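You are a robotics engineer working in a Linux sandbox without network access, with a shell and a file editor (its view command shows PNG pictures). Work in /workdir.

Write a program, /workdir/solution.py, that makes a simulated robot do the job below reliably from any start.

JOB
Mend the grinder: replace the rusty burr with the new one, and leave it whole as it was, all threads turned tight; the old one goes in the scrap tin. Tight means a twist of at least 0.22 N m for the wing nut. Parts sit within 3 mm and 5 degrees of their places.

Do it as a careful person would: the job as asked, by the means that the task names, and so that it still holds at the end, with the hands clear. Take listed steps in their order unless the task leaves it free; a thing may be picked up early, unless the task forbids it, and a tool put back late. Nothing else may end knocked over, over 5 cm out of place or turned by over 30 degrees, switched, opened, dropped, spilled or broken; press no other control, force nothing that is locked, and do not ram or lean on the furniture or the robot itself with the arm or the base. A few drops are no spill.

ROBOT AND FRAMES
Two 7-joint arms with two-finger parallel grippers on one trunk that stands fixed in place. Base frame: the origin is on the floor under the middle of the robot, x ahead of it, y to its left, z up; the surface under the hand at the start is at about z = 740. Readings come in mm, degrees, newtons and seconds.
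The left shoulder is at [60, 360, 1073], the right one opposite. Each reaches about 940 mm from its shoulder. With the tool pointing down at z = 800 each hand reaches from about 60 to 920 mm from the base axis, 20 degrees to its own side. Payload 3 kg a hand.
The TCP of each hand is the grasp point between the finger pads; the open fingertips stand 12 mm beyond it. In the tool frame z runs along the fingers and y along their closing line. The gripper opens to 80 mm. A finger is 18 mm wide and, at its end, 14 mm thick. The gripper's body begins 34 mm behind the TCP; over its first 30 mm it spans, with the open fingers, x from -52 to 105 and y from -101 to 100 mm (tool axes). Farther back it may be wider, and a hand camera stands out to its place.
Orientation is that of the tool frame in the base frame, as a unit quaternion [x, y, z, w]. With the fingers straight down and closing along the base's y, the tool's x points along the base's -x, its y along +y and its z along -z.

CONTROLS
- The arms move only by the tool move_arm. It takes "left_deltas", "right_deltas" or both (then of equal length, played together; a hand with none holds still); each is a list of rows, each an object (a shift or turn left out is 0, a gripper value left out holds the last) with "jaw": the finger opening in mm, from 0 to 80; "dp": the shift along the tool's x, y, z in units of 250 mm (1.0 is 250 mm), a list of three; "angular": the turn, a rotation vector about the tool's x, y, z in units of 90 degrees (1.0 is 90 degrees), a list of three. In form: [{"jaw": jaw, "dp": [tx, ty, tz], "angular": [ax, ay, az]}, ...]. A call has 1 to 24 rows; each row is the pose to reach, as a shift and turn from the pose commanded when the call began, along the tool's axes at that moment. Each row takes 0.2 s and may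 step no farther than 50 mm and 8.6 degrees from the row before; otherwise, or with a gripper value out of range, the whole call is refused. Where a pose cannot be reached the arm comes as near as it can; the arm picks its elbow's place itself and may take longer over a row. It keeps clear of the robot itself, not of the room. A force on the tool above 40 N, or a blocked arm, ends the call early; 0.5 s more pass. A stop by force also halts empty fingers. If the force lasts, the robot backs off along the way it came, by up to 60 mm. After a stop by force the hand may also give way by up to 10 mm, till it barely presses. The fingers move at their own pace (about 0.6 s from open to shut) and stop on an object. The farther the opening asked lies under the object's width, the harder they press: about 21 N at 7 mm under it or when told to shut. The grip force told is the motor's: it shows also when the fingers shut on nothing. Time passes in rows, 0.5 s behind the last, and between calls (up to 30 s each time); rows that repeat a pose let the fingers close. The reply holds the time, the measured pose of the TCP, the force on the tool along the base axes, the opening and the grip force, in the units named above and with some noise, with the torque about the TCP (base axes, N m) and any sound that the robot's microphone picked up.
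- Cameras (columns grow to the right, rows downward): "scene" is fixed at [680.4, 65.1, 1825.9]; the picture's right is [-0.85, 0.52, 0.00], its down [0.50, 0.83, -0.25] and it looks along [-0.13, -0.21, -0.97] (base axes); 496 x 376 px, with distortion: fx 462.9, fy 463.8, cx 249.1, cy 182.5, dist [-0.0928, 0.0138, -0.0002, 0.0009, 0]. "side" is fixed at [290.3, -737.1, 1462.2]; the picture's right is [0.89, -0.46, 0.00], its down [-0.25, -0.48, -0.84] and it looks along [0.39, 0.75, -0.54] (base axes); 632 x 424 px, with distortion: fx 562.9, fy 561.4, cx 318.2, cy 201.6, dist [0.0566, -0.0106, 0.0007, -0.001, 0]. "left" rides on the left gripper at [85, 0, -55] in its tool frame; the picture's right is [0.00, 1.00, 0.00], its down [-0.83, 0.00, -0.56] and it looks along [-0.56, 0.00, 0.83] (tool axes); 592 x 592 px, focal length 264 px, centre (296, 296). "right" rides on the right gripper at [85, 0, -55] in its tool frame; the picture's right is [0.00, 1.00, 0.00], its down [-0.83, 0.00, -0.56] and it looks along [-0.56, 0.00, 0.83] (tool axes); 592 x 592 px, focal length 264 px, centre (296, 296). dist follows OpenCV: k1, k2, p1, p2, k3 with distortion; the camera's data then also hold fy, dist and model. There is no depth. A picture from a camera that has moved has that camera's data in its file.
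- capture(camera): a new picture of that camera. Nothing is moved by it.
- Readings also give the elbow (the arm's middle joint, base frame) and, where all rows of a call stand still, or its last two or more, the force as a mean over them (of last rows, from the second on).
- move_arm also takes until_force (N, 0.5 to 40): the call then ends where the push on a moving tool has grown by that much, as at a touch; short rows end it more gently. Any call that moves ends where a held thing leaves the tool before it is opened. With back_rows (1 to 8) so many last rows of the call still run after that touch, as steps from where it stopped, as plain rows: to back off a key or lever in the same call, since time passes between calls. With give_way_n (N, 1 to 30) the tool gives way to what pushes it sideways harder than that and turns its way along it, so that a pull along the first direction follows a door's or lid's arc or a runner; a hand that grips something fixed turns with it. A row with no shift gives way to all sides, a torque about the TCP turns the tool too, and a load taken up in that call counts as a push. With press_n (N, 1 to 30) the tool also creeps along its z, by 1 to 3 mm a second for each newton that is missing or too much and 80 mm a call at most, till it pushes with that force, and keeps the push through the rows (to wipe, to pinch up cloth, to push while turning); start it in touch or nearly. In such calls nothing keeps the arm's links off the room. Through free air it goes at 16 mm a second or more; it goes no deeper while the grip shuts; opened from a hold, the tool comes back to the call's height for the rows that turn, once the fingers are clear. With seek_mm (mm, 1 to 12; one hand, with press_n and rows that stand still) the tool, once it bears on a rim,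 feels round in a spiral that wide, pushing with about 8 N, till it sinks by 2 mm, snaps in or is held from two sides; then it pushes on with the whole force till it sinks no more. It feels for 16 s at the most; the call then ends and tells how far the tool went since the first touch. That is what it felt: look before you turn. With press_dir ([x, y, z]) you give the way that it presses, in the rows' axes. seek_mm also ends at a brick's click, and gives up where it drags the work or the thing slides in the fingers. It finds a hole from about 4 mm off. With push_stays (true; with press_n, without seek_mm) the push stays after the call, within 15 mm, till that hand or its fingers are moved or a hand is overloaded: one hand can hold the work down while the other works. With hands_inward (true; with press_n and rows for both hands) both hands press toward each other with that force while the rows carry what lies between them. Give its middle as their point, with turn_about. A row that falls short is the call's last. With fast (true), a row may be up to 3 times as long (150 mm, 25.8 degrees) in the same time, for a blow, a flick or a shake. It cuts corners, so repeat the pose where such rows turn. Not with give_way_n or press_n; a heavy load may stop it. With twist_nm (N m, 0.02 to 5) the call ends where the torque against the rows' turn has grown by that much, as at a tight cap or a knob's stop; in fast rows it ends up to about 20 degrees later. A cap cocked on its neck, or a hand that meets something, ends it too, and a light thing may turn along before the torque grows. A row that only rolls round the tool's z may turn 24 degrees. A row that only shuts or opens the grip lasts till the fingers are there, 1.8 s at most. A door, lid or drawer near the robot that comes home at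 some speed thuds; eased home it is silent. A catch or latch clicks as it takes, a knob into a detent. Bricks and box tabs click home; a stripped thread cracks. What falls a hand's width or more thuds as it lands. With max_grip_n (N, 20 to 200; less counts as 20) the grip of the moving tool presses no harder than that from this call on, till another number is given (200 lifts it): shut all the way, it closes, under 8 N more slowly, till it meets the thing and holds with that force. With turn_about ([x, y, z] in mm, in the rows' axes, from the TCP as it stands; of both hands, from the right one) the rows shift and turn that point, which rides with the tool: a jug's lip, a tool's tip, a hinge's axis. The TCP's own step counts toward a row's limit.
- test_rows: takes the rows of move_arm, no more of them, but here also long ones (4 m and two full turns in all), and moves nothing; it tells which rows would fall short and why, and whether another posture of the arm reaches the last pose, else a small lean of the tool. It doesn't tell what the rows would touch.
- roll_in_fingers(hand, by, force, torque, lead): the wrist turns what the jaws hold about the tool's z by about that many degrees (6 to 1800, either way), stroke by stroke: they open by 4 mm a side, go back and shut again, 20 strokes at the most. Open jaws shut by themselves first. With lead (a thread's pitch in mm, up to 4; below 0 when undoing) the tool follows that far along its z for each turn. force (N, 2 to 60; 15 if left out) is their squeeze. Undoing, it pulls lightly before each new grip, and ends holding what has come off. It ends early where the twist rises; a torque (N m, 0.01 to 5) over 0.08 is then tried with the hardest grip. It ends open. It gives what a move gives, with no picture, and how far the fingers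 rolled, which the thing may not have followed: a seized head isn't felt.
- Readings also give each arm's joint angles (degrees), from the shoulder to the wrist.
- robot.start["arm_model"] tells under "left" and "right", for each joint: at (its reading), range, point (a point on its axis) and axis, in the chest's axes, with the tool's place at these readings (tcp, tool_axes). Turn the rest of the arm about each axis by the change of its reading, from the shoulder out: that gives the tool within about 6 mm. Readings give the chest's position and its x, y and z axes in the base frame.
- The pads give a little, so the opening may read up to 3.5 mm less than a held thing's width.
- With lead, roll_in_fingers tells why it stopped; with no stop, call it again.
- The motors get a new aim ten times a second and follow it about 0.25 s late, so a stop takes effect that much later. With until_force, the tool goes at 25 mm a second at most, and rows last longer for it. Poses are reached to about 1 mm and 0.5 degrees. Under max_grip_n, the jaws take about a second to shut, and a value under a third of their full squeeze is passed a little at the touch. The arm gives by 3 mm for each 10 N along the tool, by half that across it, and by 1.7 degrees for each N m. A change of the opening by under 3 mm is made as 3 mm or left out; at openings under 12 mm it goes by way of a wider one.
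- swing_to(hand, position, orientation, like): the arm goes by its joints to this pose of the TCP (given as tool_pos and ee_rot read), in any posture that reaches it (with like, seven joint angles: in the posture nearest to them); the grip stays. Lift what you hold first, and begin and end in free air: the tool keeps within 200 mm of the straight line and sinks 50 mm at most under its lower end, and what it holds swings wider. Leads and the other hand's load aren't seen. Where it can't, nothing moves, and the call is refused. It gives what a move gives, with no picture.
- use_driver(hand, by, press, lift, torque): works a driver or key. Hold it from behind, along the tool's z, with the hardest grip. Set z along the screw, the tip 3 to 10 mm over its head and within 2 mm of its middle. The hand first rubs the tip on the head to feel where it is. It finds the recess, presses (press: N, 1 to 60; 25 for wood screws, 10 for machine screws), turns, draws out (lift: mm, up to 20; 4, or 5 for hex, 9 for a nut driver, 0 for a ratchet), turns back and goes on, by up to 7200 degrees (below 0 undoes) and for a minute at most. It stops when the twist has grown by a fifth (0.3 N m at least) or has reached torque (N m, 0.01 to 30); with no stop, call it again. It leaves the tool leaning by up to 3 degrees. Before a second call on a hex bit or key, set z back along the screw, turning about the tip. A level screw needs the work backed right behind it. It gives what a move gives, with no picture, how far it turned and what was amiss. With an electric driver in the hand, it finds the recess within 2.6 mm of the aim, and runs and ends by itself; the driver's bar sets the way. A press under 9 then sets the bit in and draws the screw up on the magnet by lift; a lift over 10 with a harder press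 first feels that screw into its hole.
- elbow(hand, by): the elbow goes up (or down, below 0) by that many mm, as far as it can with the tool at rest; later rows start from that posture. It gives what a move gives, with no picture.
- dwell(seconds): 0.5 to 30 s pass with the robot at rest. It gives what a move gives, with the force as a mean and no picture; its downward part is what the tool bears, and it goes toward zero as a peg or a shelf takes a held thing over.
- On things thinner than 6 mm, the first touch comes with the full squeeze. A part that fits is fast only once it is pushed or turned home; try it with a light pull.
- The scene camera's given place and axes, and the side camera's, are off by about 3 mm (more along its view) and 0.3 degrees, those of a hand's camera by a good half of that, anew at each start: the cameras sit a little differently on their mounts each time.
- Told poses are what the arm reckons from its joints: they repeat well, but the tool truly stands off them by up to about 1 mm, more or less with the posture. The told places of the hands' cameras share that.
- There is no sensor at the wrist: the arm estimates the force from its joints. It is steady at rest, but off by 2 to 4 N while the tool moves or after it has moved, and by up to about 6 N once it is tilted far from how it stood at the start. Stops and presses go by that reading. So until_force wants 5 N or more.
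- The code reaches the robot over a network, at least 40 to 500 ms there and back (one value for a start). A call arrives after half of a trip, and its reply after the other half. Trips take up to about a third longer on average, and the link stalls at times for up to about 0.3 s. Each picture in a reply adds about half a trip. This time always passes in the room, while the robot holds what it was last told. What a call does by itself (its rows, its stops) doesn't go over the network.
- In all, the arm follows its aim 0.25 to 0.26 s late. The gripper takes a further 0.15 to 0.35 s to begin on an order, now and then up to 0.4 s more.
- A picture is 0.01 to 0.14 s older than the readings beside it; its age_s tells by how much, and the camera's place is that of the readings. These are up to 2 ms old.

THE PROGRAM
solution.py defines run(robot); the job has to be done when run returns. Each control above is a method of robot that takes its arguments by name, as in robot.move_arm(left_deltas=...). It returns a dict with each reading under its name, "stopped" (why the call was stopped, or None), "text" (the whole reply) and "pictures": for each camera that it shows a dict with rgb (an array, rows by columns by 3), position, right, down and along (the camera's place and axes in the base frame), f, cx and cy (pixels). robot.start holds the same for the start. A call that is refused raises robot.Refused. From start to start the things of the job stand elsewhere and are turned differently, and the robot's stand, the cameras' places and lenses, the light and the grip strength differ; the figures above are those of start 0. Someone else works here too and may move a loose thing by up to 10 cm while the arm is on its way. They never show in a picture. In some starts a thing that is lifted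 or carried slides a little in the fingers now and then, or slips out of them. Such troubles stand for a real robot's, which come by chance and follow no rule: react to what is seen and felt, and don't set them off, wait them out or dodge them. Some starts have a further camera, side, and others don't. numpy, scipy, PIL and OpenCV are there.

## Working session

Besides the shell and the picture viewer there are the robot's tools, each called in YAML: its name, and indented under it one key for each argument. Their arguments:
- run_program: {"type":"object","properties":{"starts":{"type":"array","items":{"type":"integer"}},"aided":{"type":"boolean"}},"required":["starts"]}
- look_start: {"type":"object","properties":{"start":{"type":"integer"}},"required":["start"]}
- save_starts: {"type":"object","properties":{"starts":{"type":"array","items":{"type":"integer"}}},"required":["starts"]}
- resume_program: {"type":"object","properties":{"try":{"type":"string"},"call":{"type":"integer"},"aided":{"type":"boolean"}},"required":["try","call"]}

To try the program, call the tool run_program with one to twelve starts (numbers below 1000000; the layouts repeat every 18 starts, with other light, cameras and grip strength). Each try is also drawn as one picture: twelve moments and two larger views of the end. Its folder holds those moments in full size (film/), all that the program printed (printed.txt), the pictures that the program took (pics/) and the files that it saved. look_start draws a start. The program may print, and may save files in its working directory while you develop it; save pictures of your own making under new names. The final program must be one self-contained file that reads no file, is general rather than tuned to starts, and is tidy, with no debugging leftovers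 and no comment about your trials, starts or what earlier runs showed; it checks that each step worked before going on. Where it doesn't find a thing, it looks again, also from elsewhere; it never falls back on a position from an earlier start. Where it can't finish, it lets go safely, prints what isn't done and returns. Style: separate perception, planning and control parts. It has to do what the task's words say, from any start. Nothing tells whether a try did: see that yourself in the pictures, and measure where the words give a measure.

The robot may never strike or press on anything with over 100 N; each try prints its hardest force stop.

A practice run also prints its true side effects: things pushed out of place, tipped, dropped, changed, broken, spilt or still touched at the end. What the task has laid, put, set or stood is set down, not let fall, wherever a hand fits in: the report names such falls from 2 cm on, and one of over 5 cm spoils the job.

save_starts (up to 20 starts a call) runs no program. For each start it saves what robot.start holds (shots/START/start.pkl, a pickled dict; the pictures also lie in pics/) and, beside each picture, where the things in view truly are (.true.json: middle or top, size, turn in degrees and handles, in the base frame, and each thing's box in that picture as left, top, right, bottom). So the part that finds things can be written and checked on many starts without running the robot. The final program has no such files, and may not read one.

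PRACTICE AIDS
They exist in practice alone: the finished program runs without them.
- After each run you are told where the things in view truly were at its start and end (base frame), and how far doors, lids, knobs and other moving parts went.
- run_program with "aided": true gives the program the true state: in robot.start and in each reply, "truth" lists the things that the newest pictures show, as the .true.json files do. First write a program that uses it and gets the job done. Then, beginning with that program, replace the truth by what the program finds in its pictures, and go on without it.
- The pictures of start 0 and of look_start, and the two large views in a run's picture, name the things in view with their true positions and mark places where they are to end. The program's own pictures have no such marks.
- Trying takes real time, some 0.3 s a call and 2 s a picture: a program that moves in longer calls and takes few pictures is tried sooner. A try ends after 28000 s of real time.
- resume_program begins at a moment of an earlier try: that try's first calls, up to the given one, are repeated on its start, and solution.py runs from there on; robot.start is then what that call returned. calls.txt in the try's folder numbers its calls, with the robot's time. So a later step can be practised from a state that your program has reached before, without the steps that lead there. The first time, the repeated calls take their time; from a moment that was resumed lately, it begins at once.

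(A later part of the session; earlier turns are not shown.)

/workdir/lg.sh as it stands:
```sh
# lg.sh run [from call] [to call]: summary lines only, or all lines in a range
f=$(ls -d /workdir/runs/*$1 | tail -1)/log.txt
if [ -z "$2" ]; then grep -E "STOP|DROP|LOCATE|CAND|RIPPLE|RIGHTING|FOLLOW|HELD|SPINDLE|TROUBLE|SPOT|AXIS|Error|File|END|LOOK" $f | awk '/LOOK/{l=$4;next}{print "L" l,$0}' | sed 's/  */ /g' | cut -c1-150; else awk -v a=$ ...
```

```bash
cd /workdir; for s in 1 2 4 6 8; do echo "== $s"; sh lg.sh 020_start$s | grep -E "AXIS" | tail -1 | cut -c1-50; sh lg.sh 020_start$s | grep -E "STOP|TROUBLE|LOCATE|ONSP|RIGHTING|RIPPLE" | cut -c1-130; done; tail -8 runs/020_start1/log.txt | cut -c1-220
```

```text
== 1
L6 c14 42s AXIS [ 719.6 -189.8 739.6] y-90.0 t0.0 
L27 c201 492s TROUBLE the rusty burr has shifted in the fingers
L30 c212 522s TROUBLE the new burr is not where it was
L33 c219 534s RIPPLE 0.216
L33 c219 534s LOCATE new burr 0.73 [677. 6.] [678.1 6.8 739.8] y-0.0 t0.0 err [-0.9 -0.2 0.3] tyaw -116 ttilt 0
L73 c457 1068s STOP screw_on.tighten_nut [719.6, -189.5, 936.8] stopped in row 11 (right hand): the torque grew by the amount aske
L73 c489 1189s STOP screw_on.tighten_nut [719.9, -189.6, 936.3] stopped in row 9 (right hand): the torque grew by the amount asked
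L73 c490 1190s STOP screw_on.tighten_nut [719.9, -189.6, 936.2] stopped in row 3 (right hand): the torque grew by the amount asked
L73 c491 1192s STOP screw_on.tighten_nut [719.9, -189.6, 936.2] stopped in row 2 (right hand): the torque grew by the amount asked
L73 c492 1193s STOP screw_on.tighten_nut [719.9, -189.7, 936.3] stopped in row 2 (right hand): the torque grew by the amount asked
L73 c493 1194s STOP screw_on.tighten_nut [719.9, -189.6, 936.2] stopped in row 3 (right hand): the torque grew by the amount asked
L73 c494 1195s STOP screw_on.tighten_nut [719.9, -189.6, 936.2] stopped in row 2 (right hand): the torque grew by the amount asked
L73 c496 1197s STOP screw_on.tighten_nut [720.0, -189.6, 936.1] stopped in row 2 (right hand): the torque grew by the amount asked
L73 c497 1198s STOP screw_on.tighten_nut [720.0, -189.6, 936.1] stopped in row 2 (right hand): the torque grew by the amount asked
L73 c498 1200s STOP screw_on.tighten_nut [720.0, -189.6, 936.1] stopped in row 2 (right hand): the torque grew by the amount asked
L73 c499 1201s STOP screw_on.tighten_nut [720.0, -189.6, 936.1] stopped in row 2 (right hand): the torque grew by the amount asked
L73 c501 1203s STOP screw_on.tighten_nut [720.0, -189.6, 936.0] stopped in row 2 (right hand): the torque grew by the amount asked
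L73 c502 1204s STOP screw_on.tighten_nut [720.0, -189.6, 936.1] stopped in row 2 (right hand): the torque grew by the amount asked
L73 c503 1206s STOP screw_on.tighten_nut [720.1, -189.6, 936.1] stopped in row 2 (right hand): the torque grew by the amount asked
L73 c504 1207s STOP screw_on.tighten_nut [720.1, -189.6, 936.1] stopped in row 2 (right hand): the torque grew by the amount asked
L73 c505 1208s STOP screw_on.tighten_nut [720.2, -189.6, 936.1] stopped in row 2 (right hand): the torque grew by the amount asked
L73 c506 1209s STOP screw_on.tighten_nut [720.3, -189.6, 936.1] stopped in row 2 (right hand): the torque grew by the amount asked
L73 c507 1210s STOP screw_on.tighten_nut [720.2, -189.8, 936.2] stopped in row 2 (right hand): the torque grew by the amount asked
L73 c508 1211s STOP screw_on.tighten_nut [720.3, -189.8, 936.2] stopped in row 2 (right hand): the torque grew by the amount asked
L73 c509 1212s STOP screw_on.tighten_nut [720.3, -189.8, 936.2] stopped in row 2 (right hand): the torque grew by the amount asked
L73 c510 1213s STOP screw_on.tighten_nut [720.4, -189.8, 936.2] stopped in row 2 (right hand): the torque grew by the amount asked
L73 c511 1214s STOP screw_on.tighten_nut [720.5, -189.8, 936.2] stopped in row 2 (right hand): the torque grew by the amount asked
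L73 c512 1216s STOP screw_on.tighten_nut [720.6, -189.8, 936.2] stopped in row 2 (right hand): the torque grew by the amount asked
L73 c513 1217s STOP screw_on.tighten_nut [720.7, -189.8, 936.2] stopped in row 2 (right hand): the torque grew by the amount asked
L73 c514 1218s STOP screw_on.tighten_nut [720.7, -189.8, 936.2] stopped in row 2 (right hand): the torque grew by the amount asked
L73 c515 1219s STOP screw_on.tighten_nut [720.8, -189.6, 936.2] stopped in row 2 (right hand): the torque grew by the amount asked
L73 c516 1220s STOP screw_on.tighten_nut [720.9, -189.6, 936.2] stopped in row 2 (right hand): the torque grew by the amount asked
L73 c517 1221s STOP screw_on.tighten_nut [721.0, -189.6, 936.2] stopped in row 2 (right hand): the torque grew by the amount asked
L73 c518 1222s STOP screw_on.tighten_nut [721.1, -189.6, 936.2] stopped in row 2 (right hand): the torque grew by the amount asked
L73 c519 1223s STOP screw_on.tighten_nut [721.1, -189.6, 936.1] stopped in row 2 (right hand): the torque grew by the amount asked
L73 c520 1224s STOP screw_on.tighten_nut [721.2, -189.6, 936.1] stopped in row 2 (right hand): the torque grew by the amount asked
L73 c521 1226s STOP screw_on.tighten_nut [721.3, -189.6, 936.1] stopped in row 2 (right hand): the torque grew by the amount asked
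L73 c522 1227s STOP screw_on.tighten_nut [721.3, -189.6, 936.1] stopped in row 2 (right hand): the torque grew by the amount asked
L76 c531 1243s ONSPINDLE wing nut True [ 719.7 -189.9 912.3] y1.4 t0.6 err [-0.3 0. -0.8] tyaw 1 ttilt 0
L79 c541 1277s TROUBLE the hand was held up on its way
== 2
L6 c14 44s AXIS [ 669.7 -139. 740.1] y-89.9 t0.0 e
L7 c70 197s STOP lay.look_from.travel [569.2, -340.1, 803.2] stopped in row 20 (right hand): the held thing left the tool; the com
L7 c71 199s TROUBLE the wing nut slipped out of the fingers
L10 c78 218s LOCATE wing nut 0.72 [ 570. -342.] [ 569.7 -341.6 740.2] y136.3 t0.0 err [-0.3 0.4 0.1] tyaw 136 ttilt 0
L18 c131 336s STOP lay.look_from.travel [562.7, -20.1, 958.2] stopped in row 24 (right hand): the held thing left the tool; the co
L18 c132 337s TROUBLE the crank slipped out of the fingers
L21 c138 358s LOCATE crank 0.60 [606. 255.] [568.4 269.1 756.9] y-55.5 t84.3 err [1.1 0.9 1.8] tyaw -56 ttilt 85
L21 c138 358s RIGHTING crank ('left', 24, 'l10', array([-35., -68., 6.]))
L69 c427 1013s STOP line_up.look_from.travel [714.0, -258.7, 978.3] stopped in row 5 (right hand): the held thing left the tool; t
L69 c428 1015s TROUBLE the bush slipped out of the fingers
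L72 c434 1026s LOCATE bush 0.78 [ 729. -285.] [ 729.4 -283.6 740.2] y0.0 t0.0 err [-0.6 0.4 0.2] tyaw -103 ttilt 0
L80 c478 1106s STOP start_nut.fetch.take [570.8, -339.7, 793.9] stopped in row 7 (right hand): the held thing left the tool; the c
L80 c479 1108s TROUBLE the wing nut slipped out of the fingers
L83 c486 1127s LOCATE wing nut 0.73 [ 568. -340.] [ 569.6 -340.7 740.1] y135.1 t0.0 err [-0.4 0.3 -0. ] tyaw 135 ttilt 0
L90 c586 1466s STOP screw_on.tighten_nut [668.6, -139.9, 936.2] stopped in row 9 (right hand): the torque grew by the amount asked
L90 c587 1467s STOP screw_on.tighten_nut [668.6, -139.8, 936.3] stopped in row 3 (right hand): the torque grew by the amount asked
L90 c588 1468s STOP screw_on.tighten_nut [668.5, -139.8, 936.3] stopped in row 3 (right hand): the torque grew by the amount asked
L90 c589 1470s STOP screw_on.tighten_nut [668.6, -139.7, 936.4] stopped in row 3 (right hand): the torque grew by the amount asked
L90 c590 1471s STOP screw_on.tighten_nut [668.5, -139.6, 936.5] stopped in row 3 (right hand): the torque grew by the amount asked
L90 c591 1472s STOP screw_on.tighten_nut [668.5, -139.7, 936.5] stopped in row 2 (right hand): the torque grew by the amount asked
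L90 c592 1473s STOP screw_on.tighten_nut [668.5, -139.6, 936.5] stopped in row 2 (right hand): the torque grew by the amount asked
L90 c593 1474s STOP screw_on.tighten_nut [668.5, -139.5, 936.5] stopped in row 2 (right hand): the torque grew by the amount asked
L90 c594 1476s STOP screw_on.tighten_nut [668.5, -139.5, 936.5] stopped in row 2 (right hand): the torque grew by the amount asked
L90 c595 1477s STOP screw_on.tighten_nut [668.5, -139.5, 936.6] stopped in row 3 (right hand): the torque grew by the amount asked
L90 c596 1479s STOP screw_on.tighten_nut [668.1, -139.4, 937.0] stopped in row 3 (right hand): the torque grew by the amount asked
L90 c597 1480s STOP screw_on.tighten_nut [668.1, -139.5, 936.9] stopped in row 3 (right hand): the torque grew by the amount asked
L93 c607 1499s ONSPINDLE wing nut True [ 669.7 -139.2 913. ] y-173.9 t0.2 err [-0.2 0.8 -0.1] tyaw 6 ttilt 0
L96 c617 1533s TROUBLE the hand was held up on its way
== 4
L6 c14 40s AXIS [720.1 -90.1 740.8] y-90.1 t0.0 er
L10 c99 240s STOP lay.look_from.travel [750.7, -400.2, 782.9] stopped in row 23 (right hand): the held thing left the tool; the co
L10 c100 242s TROUBLE the bush slipped out of the fingers
L13 c107 253s LOCATE bush 0.67 [ 752. -365.] [ 750.5 -365. 741.5] y0.0 t0.0 
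L35 c246 567s STOP lay.look_from.travel [696.5, -278.6, 857.8] stopped in row 4 (right hand): the held thing left the tool; the co
L35 c247 569s TROUBLE the new burr slipped out of the fingers
L38 c253 578s RIPPLE 0.190
L38 c253 578s LOCATE new burr 0.75 [ 696. -278.] [ 696.3 -278.9 740.8] y-0.0 t0.0 err [0.3 0.1 1.3] tyaw 25 ttilt 0
L50 c309 694s STOP fit.fetch.take [571.2, -399.8, 856.7] stopped in row 6 (right hand): the held thing left the tool; the commande
L50 c310 696s TROUBLE the runner slipped out of the fingers
L53 c317 712s LOCATE runner 0.64 [ 568. -398.] [ 568.1 -398.4 739.9] y40.7 t0.1 err [ 0.2 0.5 -0.1] tyaw -140 ttilt 0
L84 c528 1232s STOP screw_on.tighten_nut [719.7, -90.2, 937.0] stopped in row 13 (right hand): the torque grew by the amount asked
L84 c531 1237s STOP screw_on.tighten_nut [719.6, -90.1, 937.0] stopped in row 2 (right hand): the torque grew by the amount asked;
L84 c532 1238s STOP screw_on.tighten_nut [719.6, -90.1, 937.0] stopped in row 2 (right hand): the torque grew by the amount asked;
L84 c533 1239s STOP screw_on.tighten_nut [719.7, -90.1, 936.9] stopped in row 3 (right hand): the torque grew by the amount asked;
L84 c534 1240s STOP screw_on.tighten_nut [719.4, -90.0, 936.9] stopped in row 1 (right hand): the held thing left the tool; the co
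L84 c535 1241s STOP screw_on.tighten_nut [719.4, -90.0, 937.0] stopped in row 2 (right hand): the torque grew by the amount asked;
L87 c545 1259s ONSPINDLE wing nut True [720.2 -89.8 913.4] y-2.0 t0.8 err [0.2 0.1 0.3] tyaw -2 ttilt 0
== 6
L6 c14 44s AXIS [ 670. -189.7 740.8] y-89.9 t0.0 e
L41 c268 658s TROUBLE the fingers did not get a proper hold
L73 c491 1238s STOP screw_on.tighten_nut [669.3, -189.9, 937.1] stopped in row 8 (right hand): the torque grew by the amount asked
L73 c492 1239s STOP screw_on.tighten_nut [669.4, -189.9, 937.1] stopped in row 3 (right hand): the torque grew by the amount asked
L73 c493 1241s STOP screw_on.tighten_nut [669.4, -189.8, 937.0] stopped in row 2 (right hand): the torque grew by the amount asked
L73 c494 1242s STOP screw_on.tighten_nut [669.4, -189.7, 937.0] stopped in row 2 (right hand): the torque grew by the amount asked
L73 c495 1243s STOP screw_on.tighten_nut [669.3, -189.8, 936.8] stopped in row 3 (right hand): the torque grew by the amount asked
L73 c496 1244s STOP screw_on.tighten_nut [669.2, -189.8, 936.9] stopped in row 2 (right hand): the torque grew by the amount asked
L73 c497 1246s STOP screw_on.tighten_nut [669.2, -189.7, 936.7] stopped in row 3 (right hand): the torque grew by the amount asked
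L73 c498 1247s STOP screw_on.tighten_nut [669.2, -189.7, 936.7] stopped in row 2 (right hand): the torque grew by the amount asked
L73 c500 1250s STOP screw_on.tighten_nut [669.1, -189.7, 936.7] stopped in row 2 (right hand): the torque grew by the amount asked
L73 c501 1251s STOP screw_on.tighten_nut [669.1, -189.7, 936.7] stopped in row 2 (right hand): the torque grew by the amount asked
L73 c502 1252s STOP screw_on.tighten_nut [669.2, -189.7, 936.8] stopped in row 2 (right hand): the torque grew by the amount asked
L73 c503 1254s STOP screw_on.tighten_nut [669.1, -189.7, 936.7] stopped in row 3 (right hand): the torque grew by the amount asked
L73 c504 1255s STOP screw_on.tighten_nut [669.1, -189.7, 936.7] stopped in row 2 (right hand): the torque grew by the amount asked
L73 c505 1256s STOP screw_on.tighten_nut [669.2, -189.6, 936.7] stopped in row 2 (right hand): the torque grew by the amount asked
L73 c506 1257s STOP screw_on.tighten_nut [669.0, -189.6, 936.4] stopped in row 3 (right hand): the torque grew by the amount asked
L73 c507 1258s STOP screw_on.tighten_nut [668.9, -189.6, 936.4] stopped in row 2 (right hand): the torque grew by the amount asked
L76 c516 1276s ONSPINDLE wing nut True [ 669.8 -189.7 913.4] y-176.6 t0.2 err [-0.1 0.3 0.3] tyaw 4 ttilt 0
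L79 c526 1310s TROUBLE the hand was held up on its way
== 8
L6 c14 38s AXIS [719.8 9.7 740.5] y-90.0 t0.0 err 
L19 c152 341s STOP lay.look_from.travel [620.5, -326.7, 1033.8] stopped in row 15 (right hand): the held thing left the tool; the 
L19 c153 342s TROUBLE the runner slipped out of the fingers
L22 c159 357s LOCATE runner 0.60 [ 627. -303.] [ 627.9 -302.2 740. ] y53.7 t0.0 err [-0.1 -0.2 0. ] tyaw -127 ttilt 0
L66 c396 838s STOP fit.fetch.take [710.1, -219.3, 821.6] stopped in row 16 (right hand): the held thing left the tool; the command
L66 c397 840s TROUBLE the bush slipped out of the fingers
L69 c404 850s LOCATE bush 0.68 [ 708. -221.] [ 709.2 -220.5 740.8] y0.0 t0.0 err [ 0.3 -0.5 0.8] tyaw -109 ttilt 0
L81 c520 1163s STOP screw_on.tighten_nut [719.7, 9.7, 936.4] stopped in row 8 (right hand): the torque grew by the amount asked; t
L81 c521 1164s STOP screw_on.tighten_nut [719.8, 9.8, 936.4] stopped in row 3 (right hand): the torque grew by the amount asked; t
L81 c522 1165s STOP screw_on.tighten_nut [719.9, 9.6, 936.4] stopped in row 3 (right hand): the torque grew by the amount asked; t
L81 c523 1166s STOP screw_on.tighten_nut [719.8, 9.8, 936.7] stopped in row 3 (right hand): the torque grew by the amount asked; t
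L81 c524 1167s STOP screw_on.tighten_nut [719.8, 9.8, 936.7] stopped in row 1 (right hand): the held thing left the tool; the comm
L81 c526 1169s STOP screw_on.tighten_nut [719.8, 9.8, 936.9] stopped in row 2 (right hand): the torque grew by the amount asked; t
L81 c527 1171s STOP screw_on.tighten_nut [720.2, 9.8, 937.5] stopped in row 3 (right hand): the torque grew by the amount asked; t
L81 c528 1172s STOP screw_on.tighten_nut [720.1, 9.9, 937.4] stopped in row 3 (right hand): the torque grew by the amount asked; t
L84 c538 1189s ONSPINDLE wing nut True [719.8 9.9 913.4] y-159.6 t0.3 err [-0.2 -0.2 0.3] tyaw 20 ttilt 0
L87 c548 1221s TROUBLE the hand was held up on its way
c540 1266s STEP set down what is held
c540 1266s STEP let go
c540 1266s STEP withdraw
c541 1277s   rest.travel r [ 614.1 -592.4 1082.8] y-1 l0 e [-6.   1.4 -0.3] gap 79.9 F [0.5 1.6 0.6] Tz -0.01 J-27,9,4,106,-1,66,-22   
c541 1277s TROUBLE the hand was held up on its way
c541 1277s STEP withdraw
c542 1278s   rest.travel r [ 620.3 -593.5 1083.8] y-0 l0 e [0.2 0.3 0.7] gap 79.9 F [-0.7  1.4  0. ] Tz -0.19 J-27,10,4,104,-1,66,-22   
c542 1278s END cpu 126
```

```bash
cd /workdir && for s in 1 2 4 6 7 8; do echo "== $s"; grep "tighten_nut r" runs/020_start$s/log.txt | tail -42 | sed -E 's/.*\] y(-?[0-9]+) .*gap ([0-9.]+) .*Tz (-?[0-9.]+) J.*/\1:\3(\2)/' | sed 's/(3[12]\.[0-9])//' | tr '\n' ' '; echo; done; sh lg.sh 020_start6 262 269;  sh lg.sh 020_start1 196 202
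```

```text
== 1
-94:-0.05 -69:-0.05 111:-0.11(58.1) 90:-0.16 6:0.19 2:0.08 -24:0.04(28.4) -30:0.01 -31:0.28(29.5) -32:0.06 -35:0.48 -35:0.37(29.7) -39:0.45(33.8) -40:0.28(33.3) -40:0.13 -41:0.44 -41:0.17(29.9) -45:0.17(34.0) -45:0.21(33.8) -46:0.29(33.1) -46:0.3 -47:0.22(33.1) -47:0.22(33.3) -47:0.31 -48:0.41(33.1) -49:0.37(33.1) -49:0.38 -50:0.39(33.5) -50:0.42(33.1) -50:0.34(33.3) -51:0.36(33.5) -51:0.42(33.7) -51:0.35 -51:0.23(33.5) -52:0.37(33.3) -52:0.27(33.7) -52:0.17(33.5) -52:0.28(33.7) -53:0.41(33.7) -53:0.45(33.7) -33:-0.18 -33:-0.22 
== 2
116:0.11(58.2) 95:-0.11 11:0.15 -73:0.06 -89:0.09 -64:-0.08 116:0.15(58.2) 95:0.02 11:0.01 -73:0.02 -89:0.0 -64:0.09 116:-0.12(58.2) 95:0.0 11:0.15 -73:-0.08 -89:0.03 -64:0.1 116:0.05(58.2) 95:0.05 11:0.06 -73:0.03 -89:0.05 -64:-0.08 116:0.05(58.2) 95:0.03 11:-0.03 -17:0.01(29.1) -21:0.38(30.6) -24:0.32(30.2) -28:0.19(33.9) -30:0.03 -31:0.01 -33:0.14 -35:0.08 -35:0.18(29.1) -38:0.7 -40:-0.05 -42:1.64 -45:1.46(29.1) -28:-0.13 -28:0.09 
== 4
13:0.13 -71:0.04 -87:-0.08 -62:0.01 119:-0.09(58.0) 97:-0.01 13:-0.04 -71:-0.01 -87:0.03 -62:-0.01 118:0.22(58.0) 98:-0.01 14:-0.03 -71:0.01 -87:-0.1 -62:-0.01 118:-0.27(58.0) 98:0.09 14:0.08 -70:0.2 -87:-0.01 -61:0.11 119:0.03(58.0) 97:-0.05 13:0.02 -71:0.01 -87:-0.09 -62:-0.09 118:-0.01(58.0) 98:0.05 13:0.09 -34:0.42 -37:0.64 -41:0.52 -42:0.35(30.6) -43:0.0(30.1) -46:0.4 -47:-0.15(30.6) -51:0.84(29.2) -55:0.71 -35:-0.16 -35:-0.16 
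== 6
-93:0.02 -68:0.13 112:0.15(57.6) 91:0.04 7:0.11 -77:0.08 -93:-0.05 -68:0.09 112:0.12(57.6) 91:-0.07 7:-0.01 -77:0.12 -93:0.1 -68:0.09 112:0.06(57.6) 91:0.05 7:0.06 -77:0.05 -93:0.2 -68:0.22 112:0.2(57.6) 91:0.07 7:0.05 -23:0.13 -25:-0.03 -27:0.16 -28:-0.05(29.5) -33:0.07 -33:0.22(29.0) -37:0.45(30.7) -37:0.42(29.5) -41:0.39(33.6) -42:0.41(33.4) -42:0.28 -42:0.59(30.2) -44:0.44 -44:0.56(30.0) -44:0.49(29.3) -46:0.78 -45:0.72(27.4) -26:0.01 -26:-0.18 
== 7
-79:0.02 -95:0.12 -69:0.01 111:-0.07(57.7) 90:0.08 6:0.05 -79:0.01 -95:0.05 -69:0.0 110:0.09(57.7) 90:-0.02 6:0.19 -79:0.01 -94:-0.01 -69:0.04 111:-0.01(57.7) 90:-0.03 6:0.07 -78:0.07 -94:0.03 -69:0.09 111:0.08(57.7) 90:-0.04 6:0.06 -78:-0.06 -94:0.01 -69:0.0 110:-0.07(57.7) 90:0.06 6:0.17 -78:0.1 -94:0.12 -69:0.13 111:0.08(57.7) 90:-0.02 6:-0.08 -19:0.04 -25:0.42(29.8) -29:0.56(30.4) -32:0.62(29.9) -12:0.08 -12:0.09 
== 8
-64:0.05 -80:-0.04 -55:-0.02 125:0.02(58.1) 104:-0.07 20:-0.03 -64:-0.03 -80:0.03 -55:0.01 125:0.05(58.1) 104:0.08 20:-0.07 -64:0.11 -80:0.04 -55:-0.04 125:-0.11(58.1) 104:0.1 20:0.02 -64:0.15 -80:-0.05 -55:-0.14 125:0.13(58.1) 104:0.02 20:-0.05 -64:-0.02 -80:-0.02 -55:0.15 125:0.12(58.1) 104:-0.12 20:-0.05 -7:-0.07 -10:0.12(30.2) -12:0.01(33.1) -18:0.39 -19:1.2(26.4) -23:0.0 -24:0.92(28.1) -27:-0.01 -29:0.88(28.8) -33:0.71(33.1) -15:-0.08 -15:-0.11 
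c262 645s fit.fetch.take r [ 510.9 -580.9 843.1] y16 l0 e [ 0.7 -0.2 -0.1] gap 35.5 F [ 2. -0.6 0.6] Tz 0.02 J-72,22,43,136,-30,31,-21 
c263 647s fit.fetch.take r [ 510.4 -580.8 843.4] y16 l0 e [ 0.9 -0.3 0.2] gap 35.5 F [ 1.9 -0.9 1.1] Tz 0.0 J-72,22,43,136,-30,31,-21 
c264 650s fit.fetch.take r [ 510.5 -580.4 826.8] y16 l0 e [ 1. 0.1 -0.2] gap 35.5 F [ 0.8 -0.8 1.8] Tz 0.09 J-71,25,41,135,-34,30,-18 {'until_force': 8} 
c265 652s fit.fetch.take r [ 510.5 -580.4 826.9] y16 l0 e [ 0.3 0.3 -0.3] gap 35.5 F [ 1. -0.8 1.8] Tz 0.1 J-71,25,41,135,-34,30,-18 
c266 654s fetch.take.shut r [ 510.5 -580.4 826.9] y16 l0 e [ 0.3 0.3 -0.3] gap 24.5 F [ 0.8 -0.5 2. ] Tz 0.11 J-71,25,41,135,-34,30,-18 
c267 656s fetch.take.shut r [ 510.6 -581.4 826.9] y16 l0 e [ 0.4 -0.7 -0.3] gap 35.5 F [ 1.1 -1. 2.1] Tz 0.05 J-71,25,41,135,-34,30,-18 
c268 658s fetch.take.shut r [ 510.4 -580.5 857. ] y16 l0 e [ 0.2 0.2 -0.2] gap 35.5 F [ 1.9 -1.4 0.9] Tz -0.11 J-74,20,46,136,-28,32,-22 {'until_force': 15} 
c268 658s TROUBLE the fingers did not get a proper hold
c268 658s STEP fit the runner
c269 660s approach.look_from.travel r [ 510.6 -580.7 896.8] y16 l0 e [ 0.4 0. -0.4] gap 35.5 F [ 0.6 -0.4 1.6] Tz -0.07 J-79,14,52,136,-19,37,-29 
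c196 481s scrap.fetch.take r [452.2 80.1 833.9] y90 l0 e [-0.1 0.1 0. ] gap 69.7 F [1.3 0.2 1.6] Tz 0.11 J26,30,22,118,-19,35,-30 {'until_force': 8} 
c197 482s scrap.fetch.take r [452.2 80.1 834. ] y90 l0 e [-0.1 0.1 0.3] gap 69.7 F [1.3 0.2 1.5] Tz 0.09 J26,30,22,118,-19,35,-30 
c198 484s fetch.take.shut r [452.2 80.1 833.9] y90 l0 e [-0.1 0.1 0.2] gap 53.8 F [ 1.3 -0.1 1.6] Tz 0.1 J26,30,22,118,-19,35,-30 
c199 488s scrap.fetch.take r [451.8 79.7 904.1] y90 l0 e [-0.5 -0.3 0.4] gap 53.8 F [ 2.3 0.9 -0.9] Tz -0.18 J23,22,26,118,-14,42,-33 {'until_force': 14} 
c200 492s lay.look_from.travel r [663. 109.6 786.5] y101 l0 e [-0.1 0.1 0.4] gap 53.8 F [ 2.3 -1.1 -1.6] Tz -0.2 J26,63,19,64,-20,56,-55 
c201 492s LOOK 27
c201 492s HELD rusty burr [0.6, 0.62] [ 0.5 -0.1 -0.2] [-0.1 0.4 -0. ] err [-0.8 0.1 -0.8] tyaw -18 ttilt 0
c201 492s FOLLOW scrap tin True 0.3 [660.1 110.5 738.2] y87.2 t0.0 
c201 492s TROUBLE the rusty burr has shifted in the fingers
c201 492s STEP put the rusty burr in the tin
c202 498s lay.look_from.travel r [662.9 109.2 857.8] y101 l0 e [-0.2 -0.3 0.3] gap 53.8 F [ 1.7 2. -2.3] Tz -0.18 J25,56,20,66,-19,61,-55 
```

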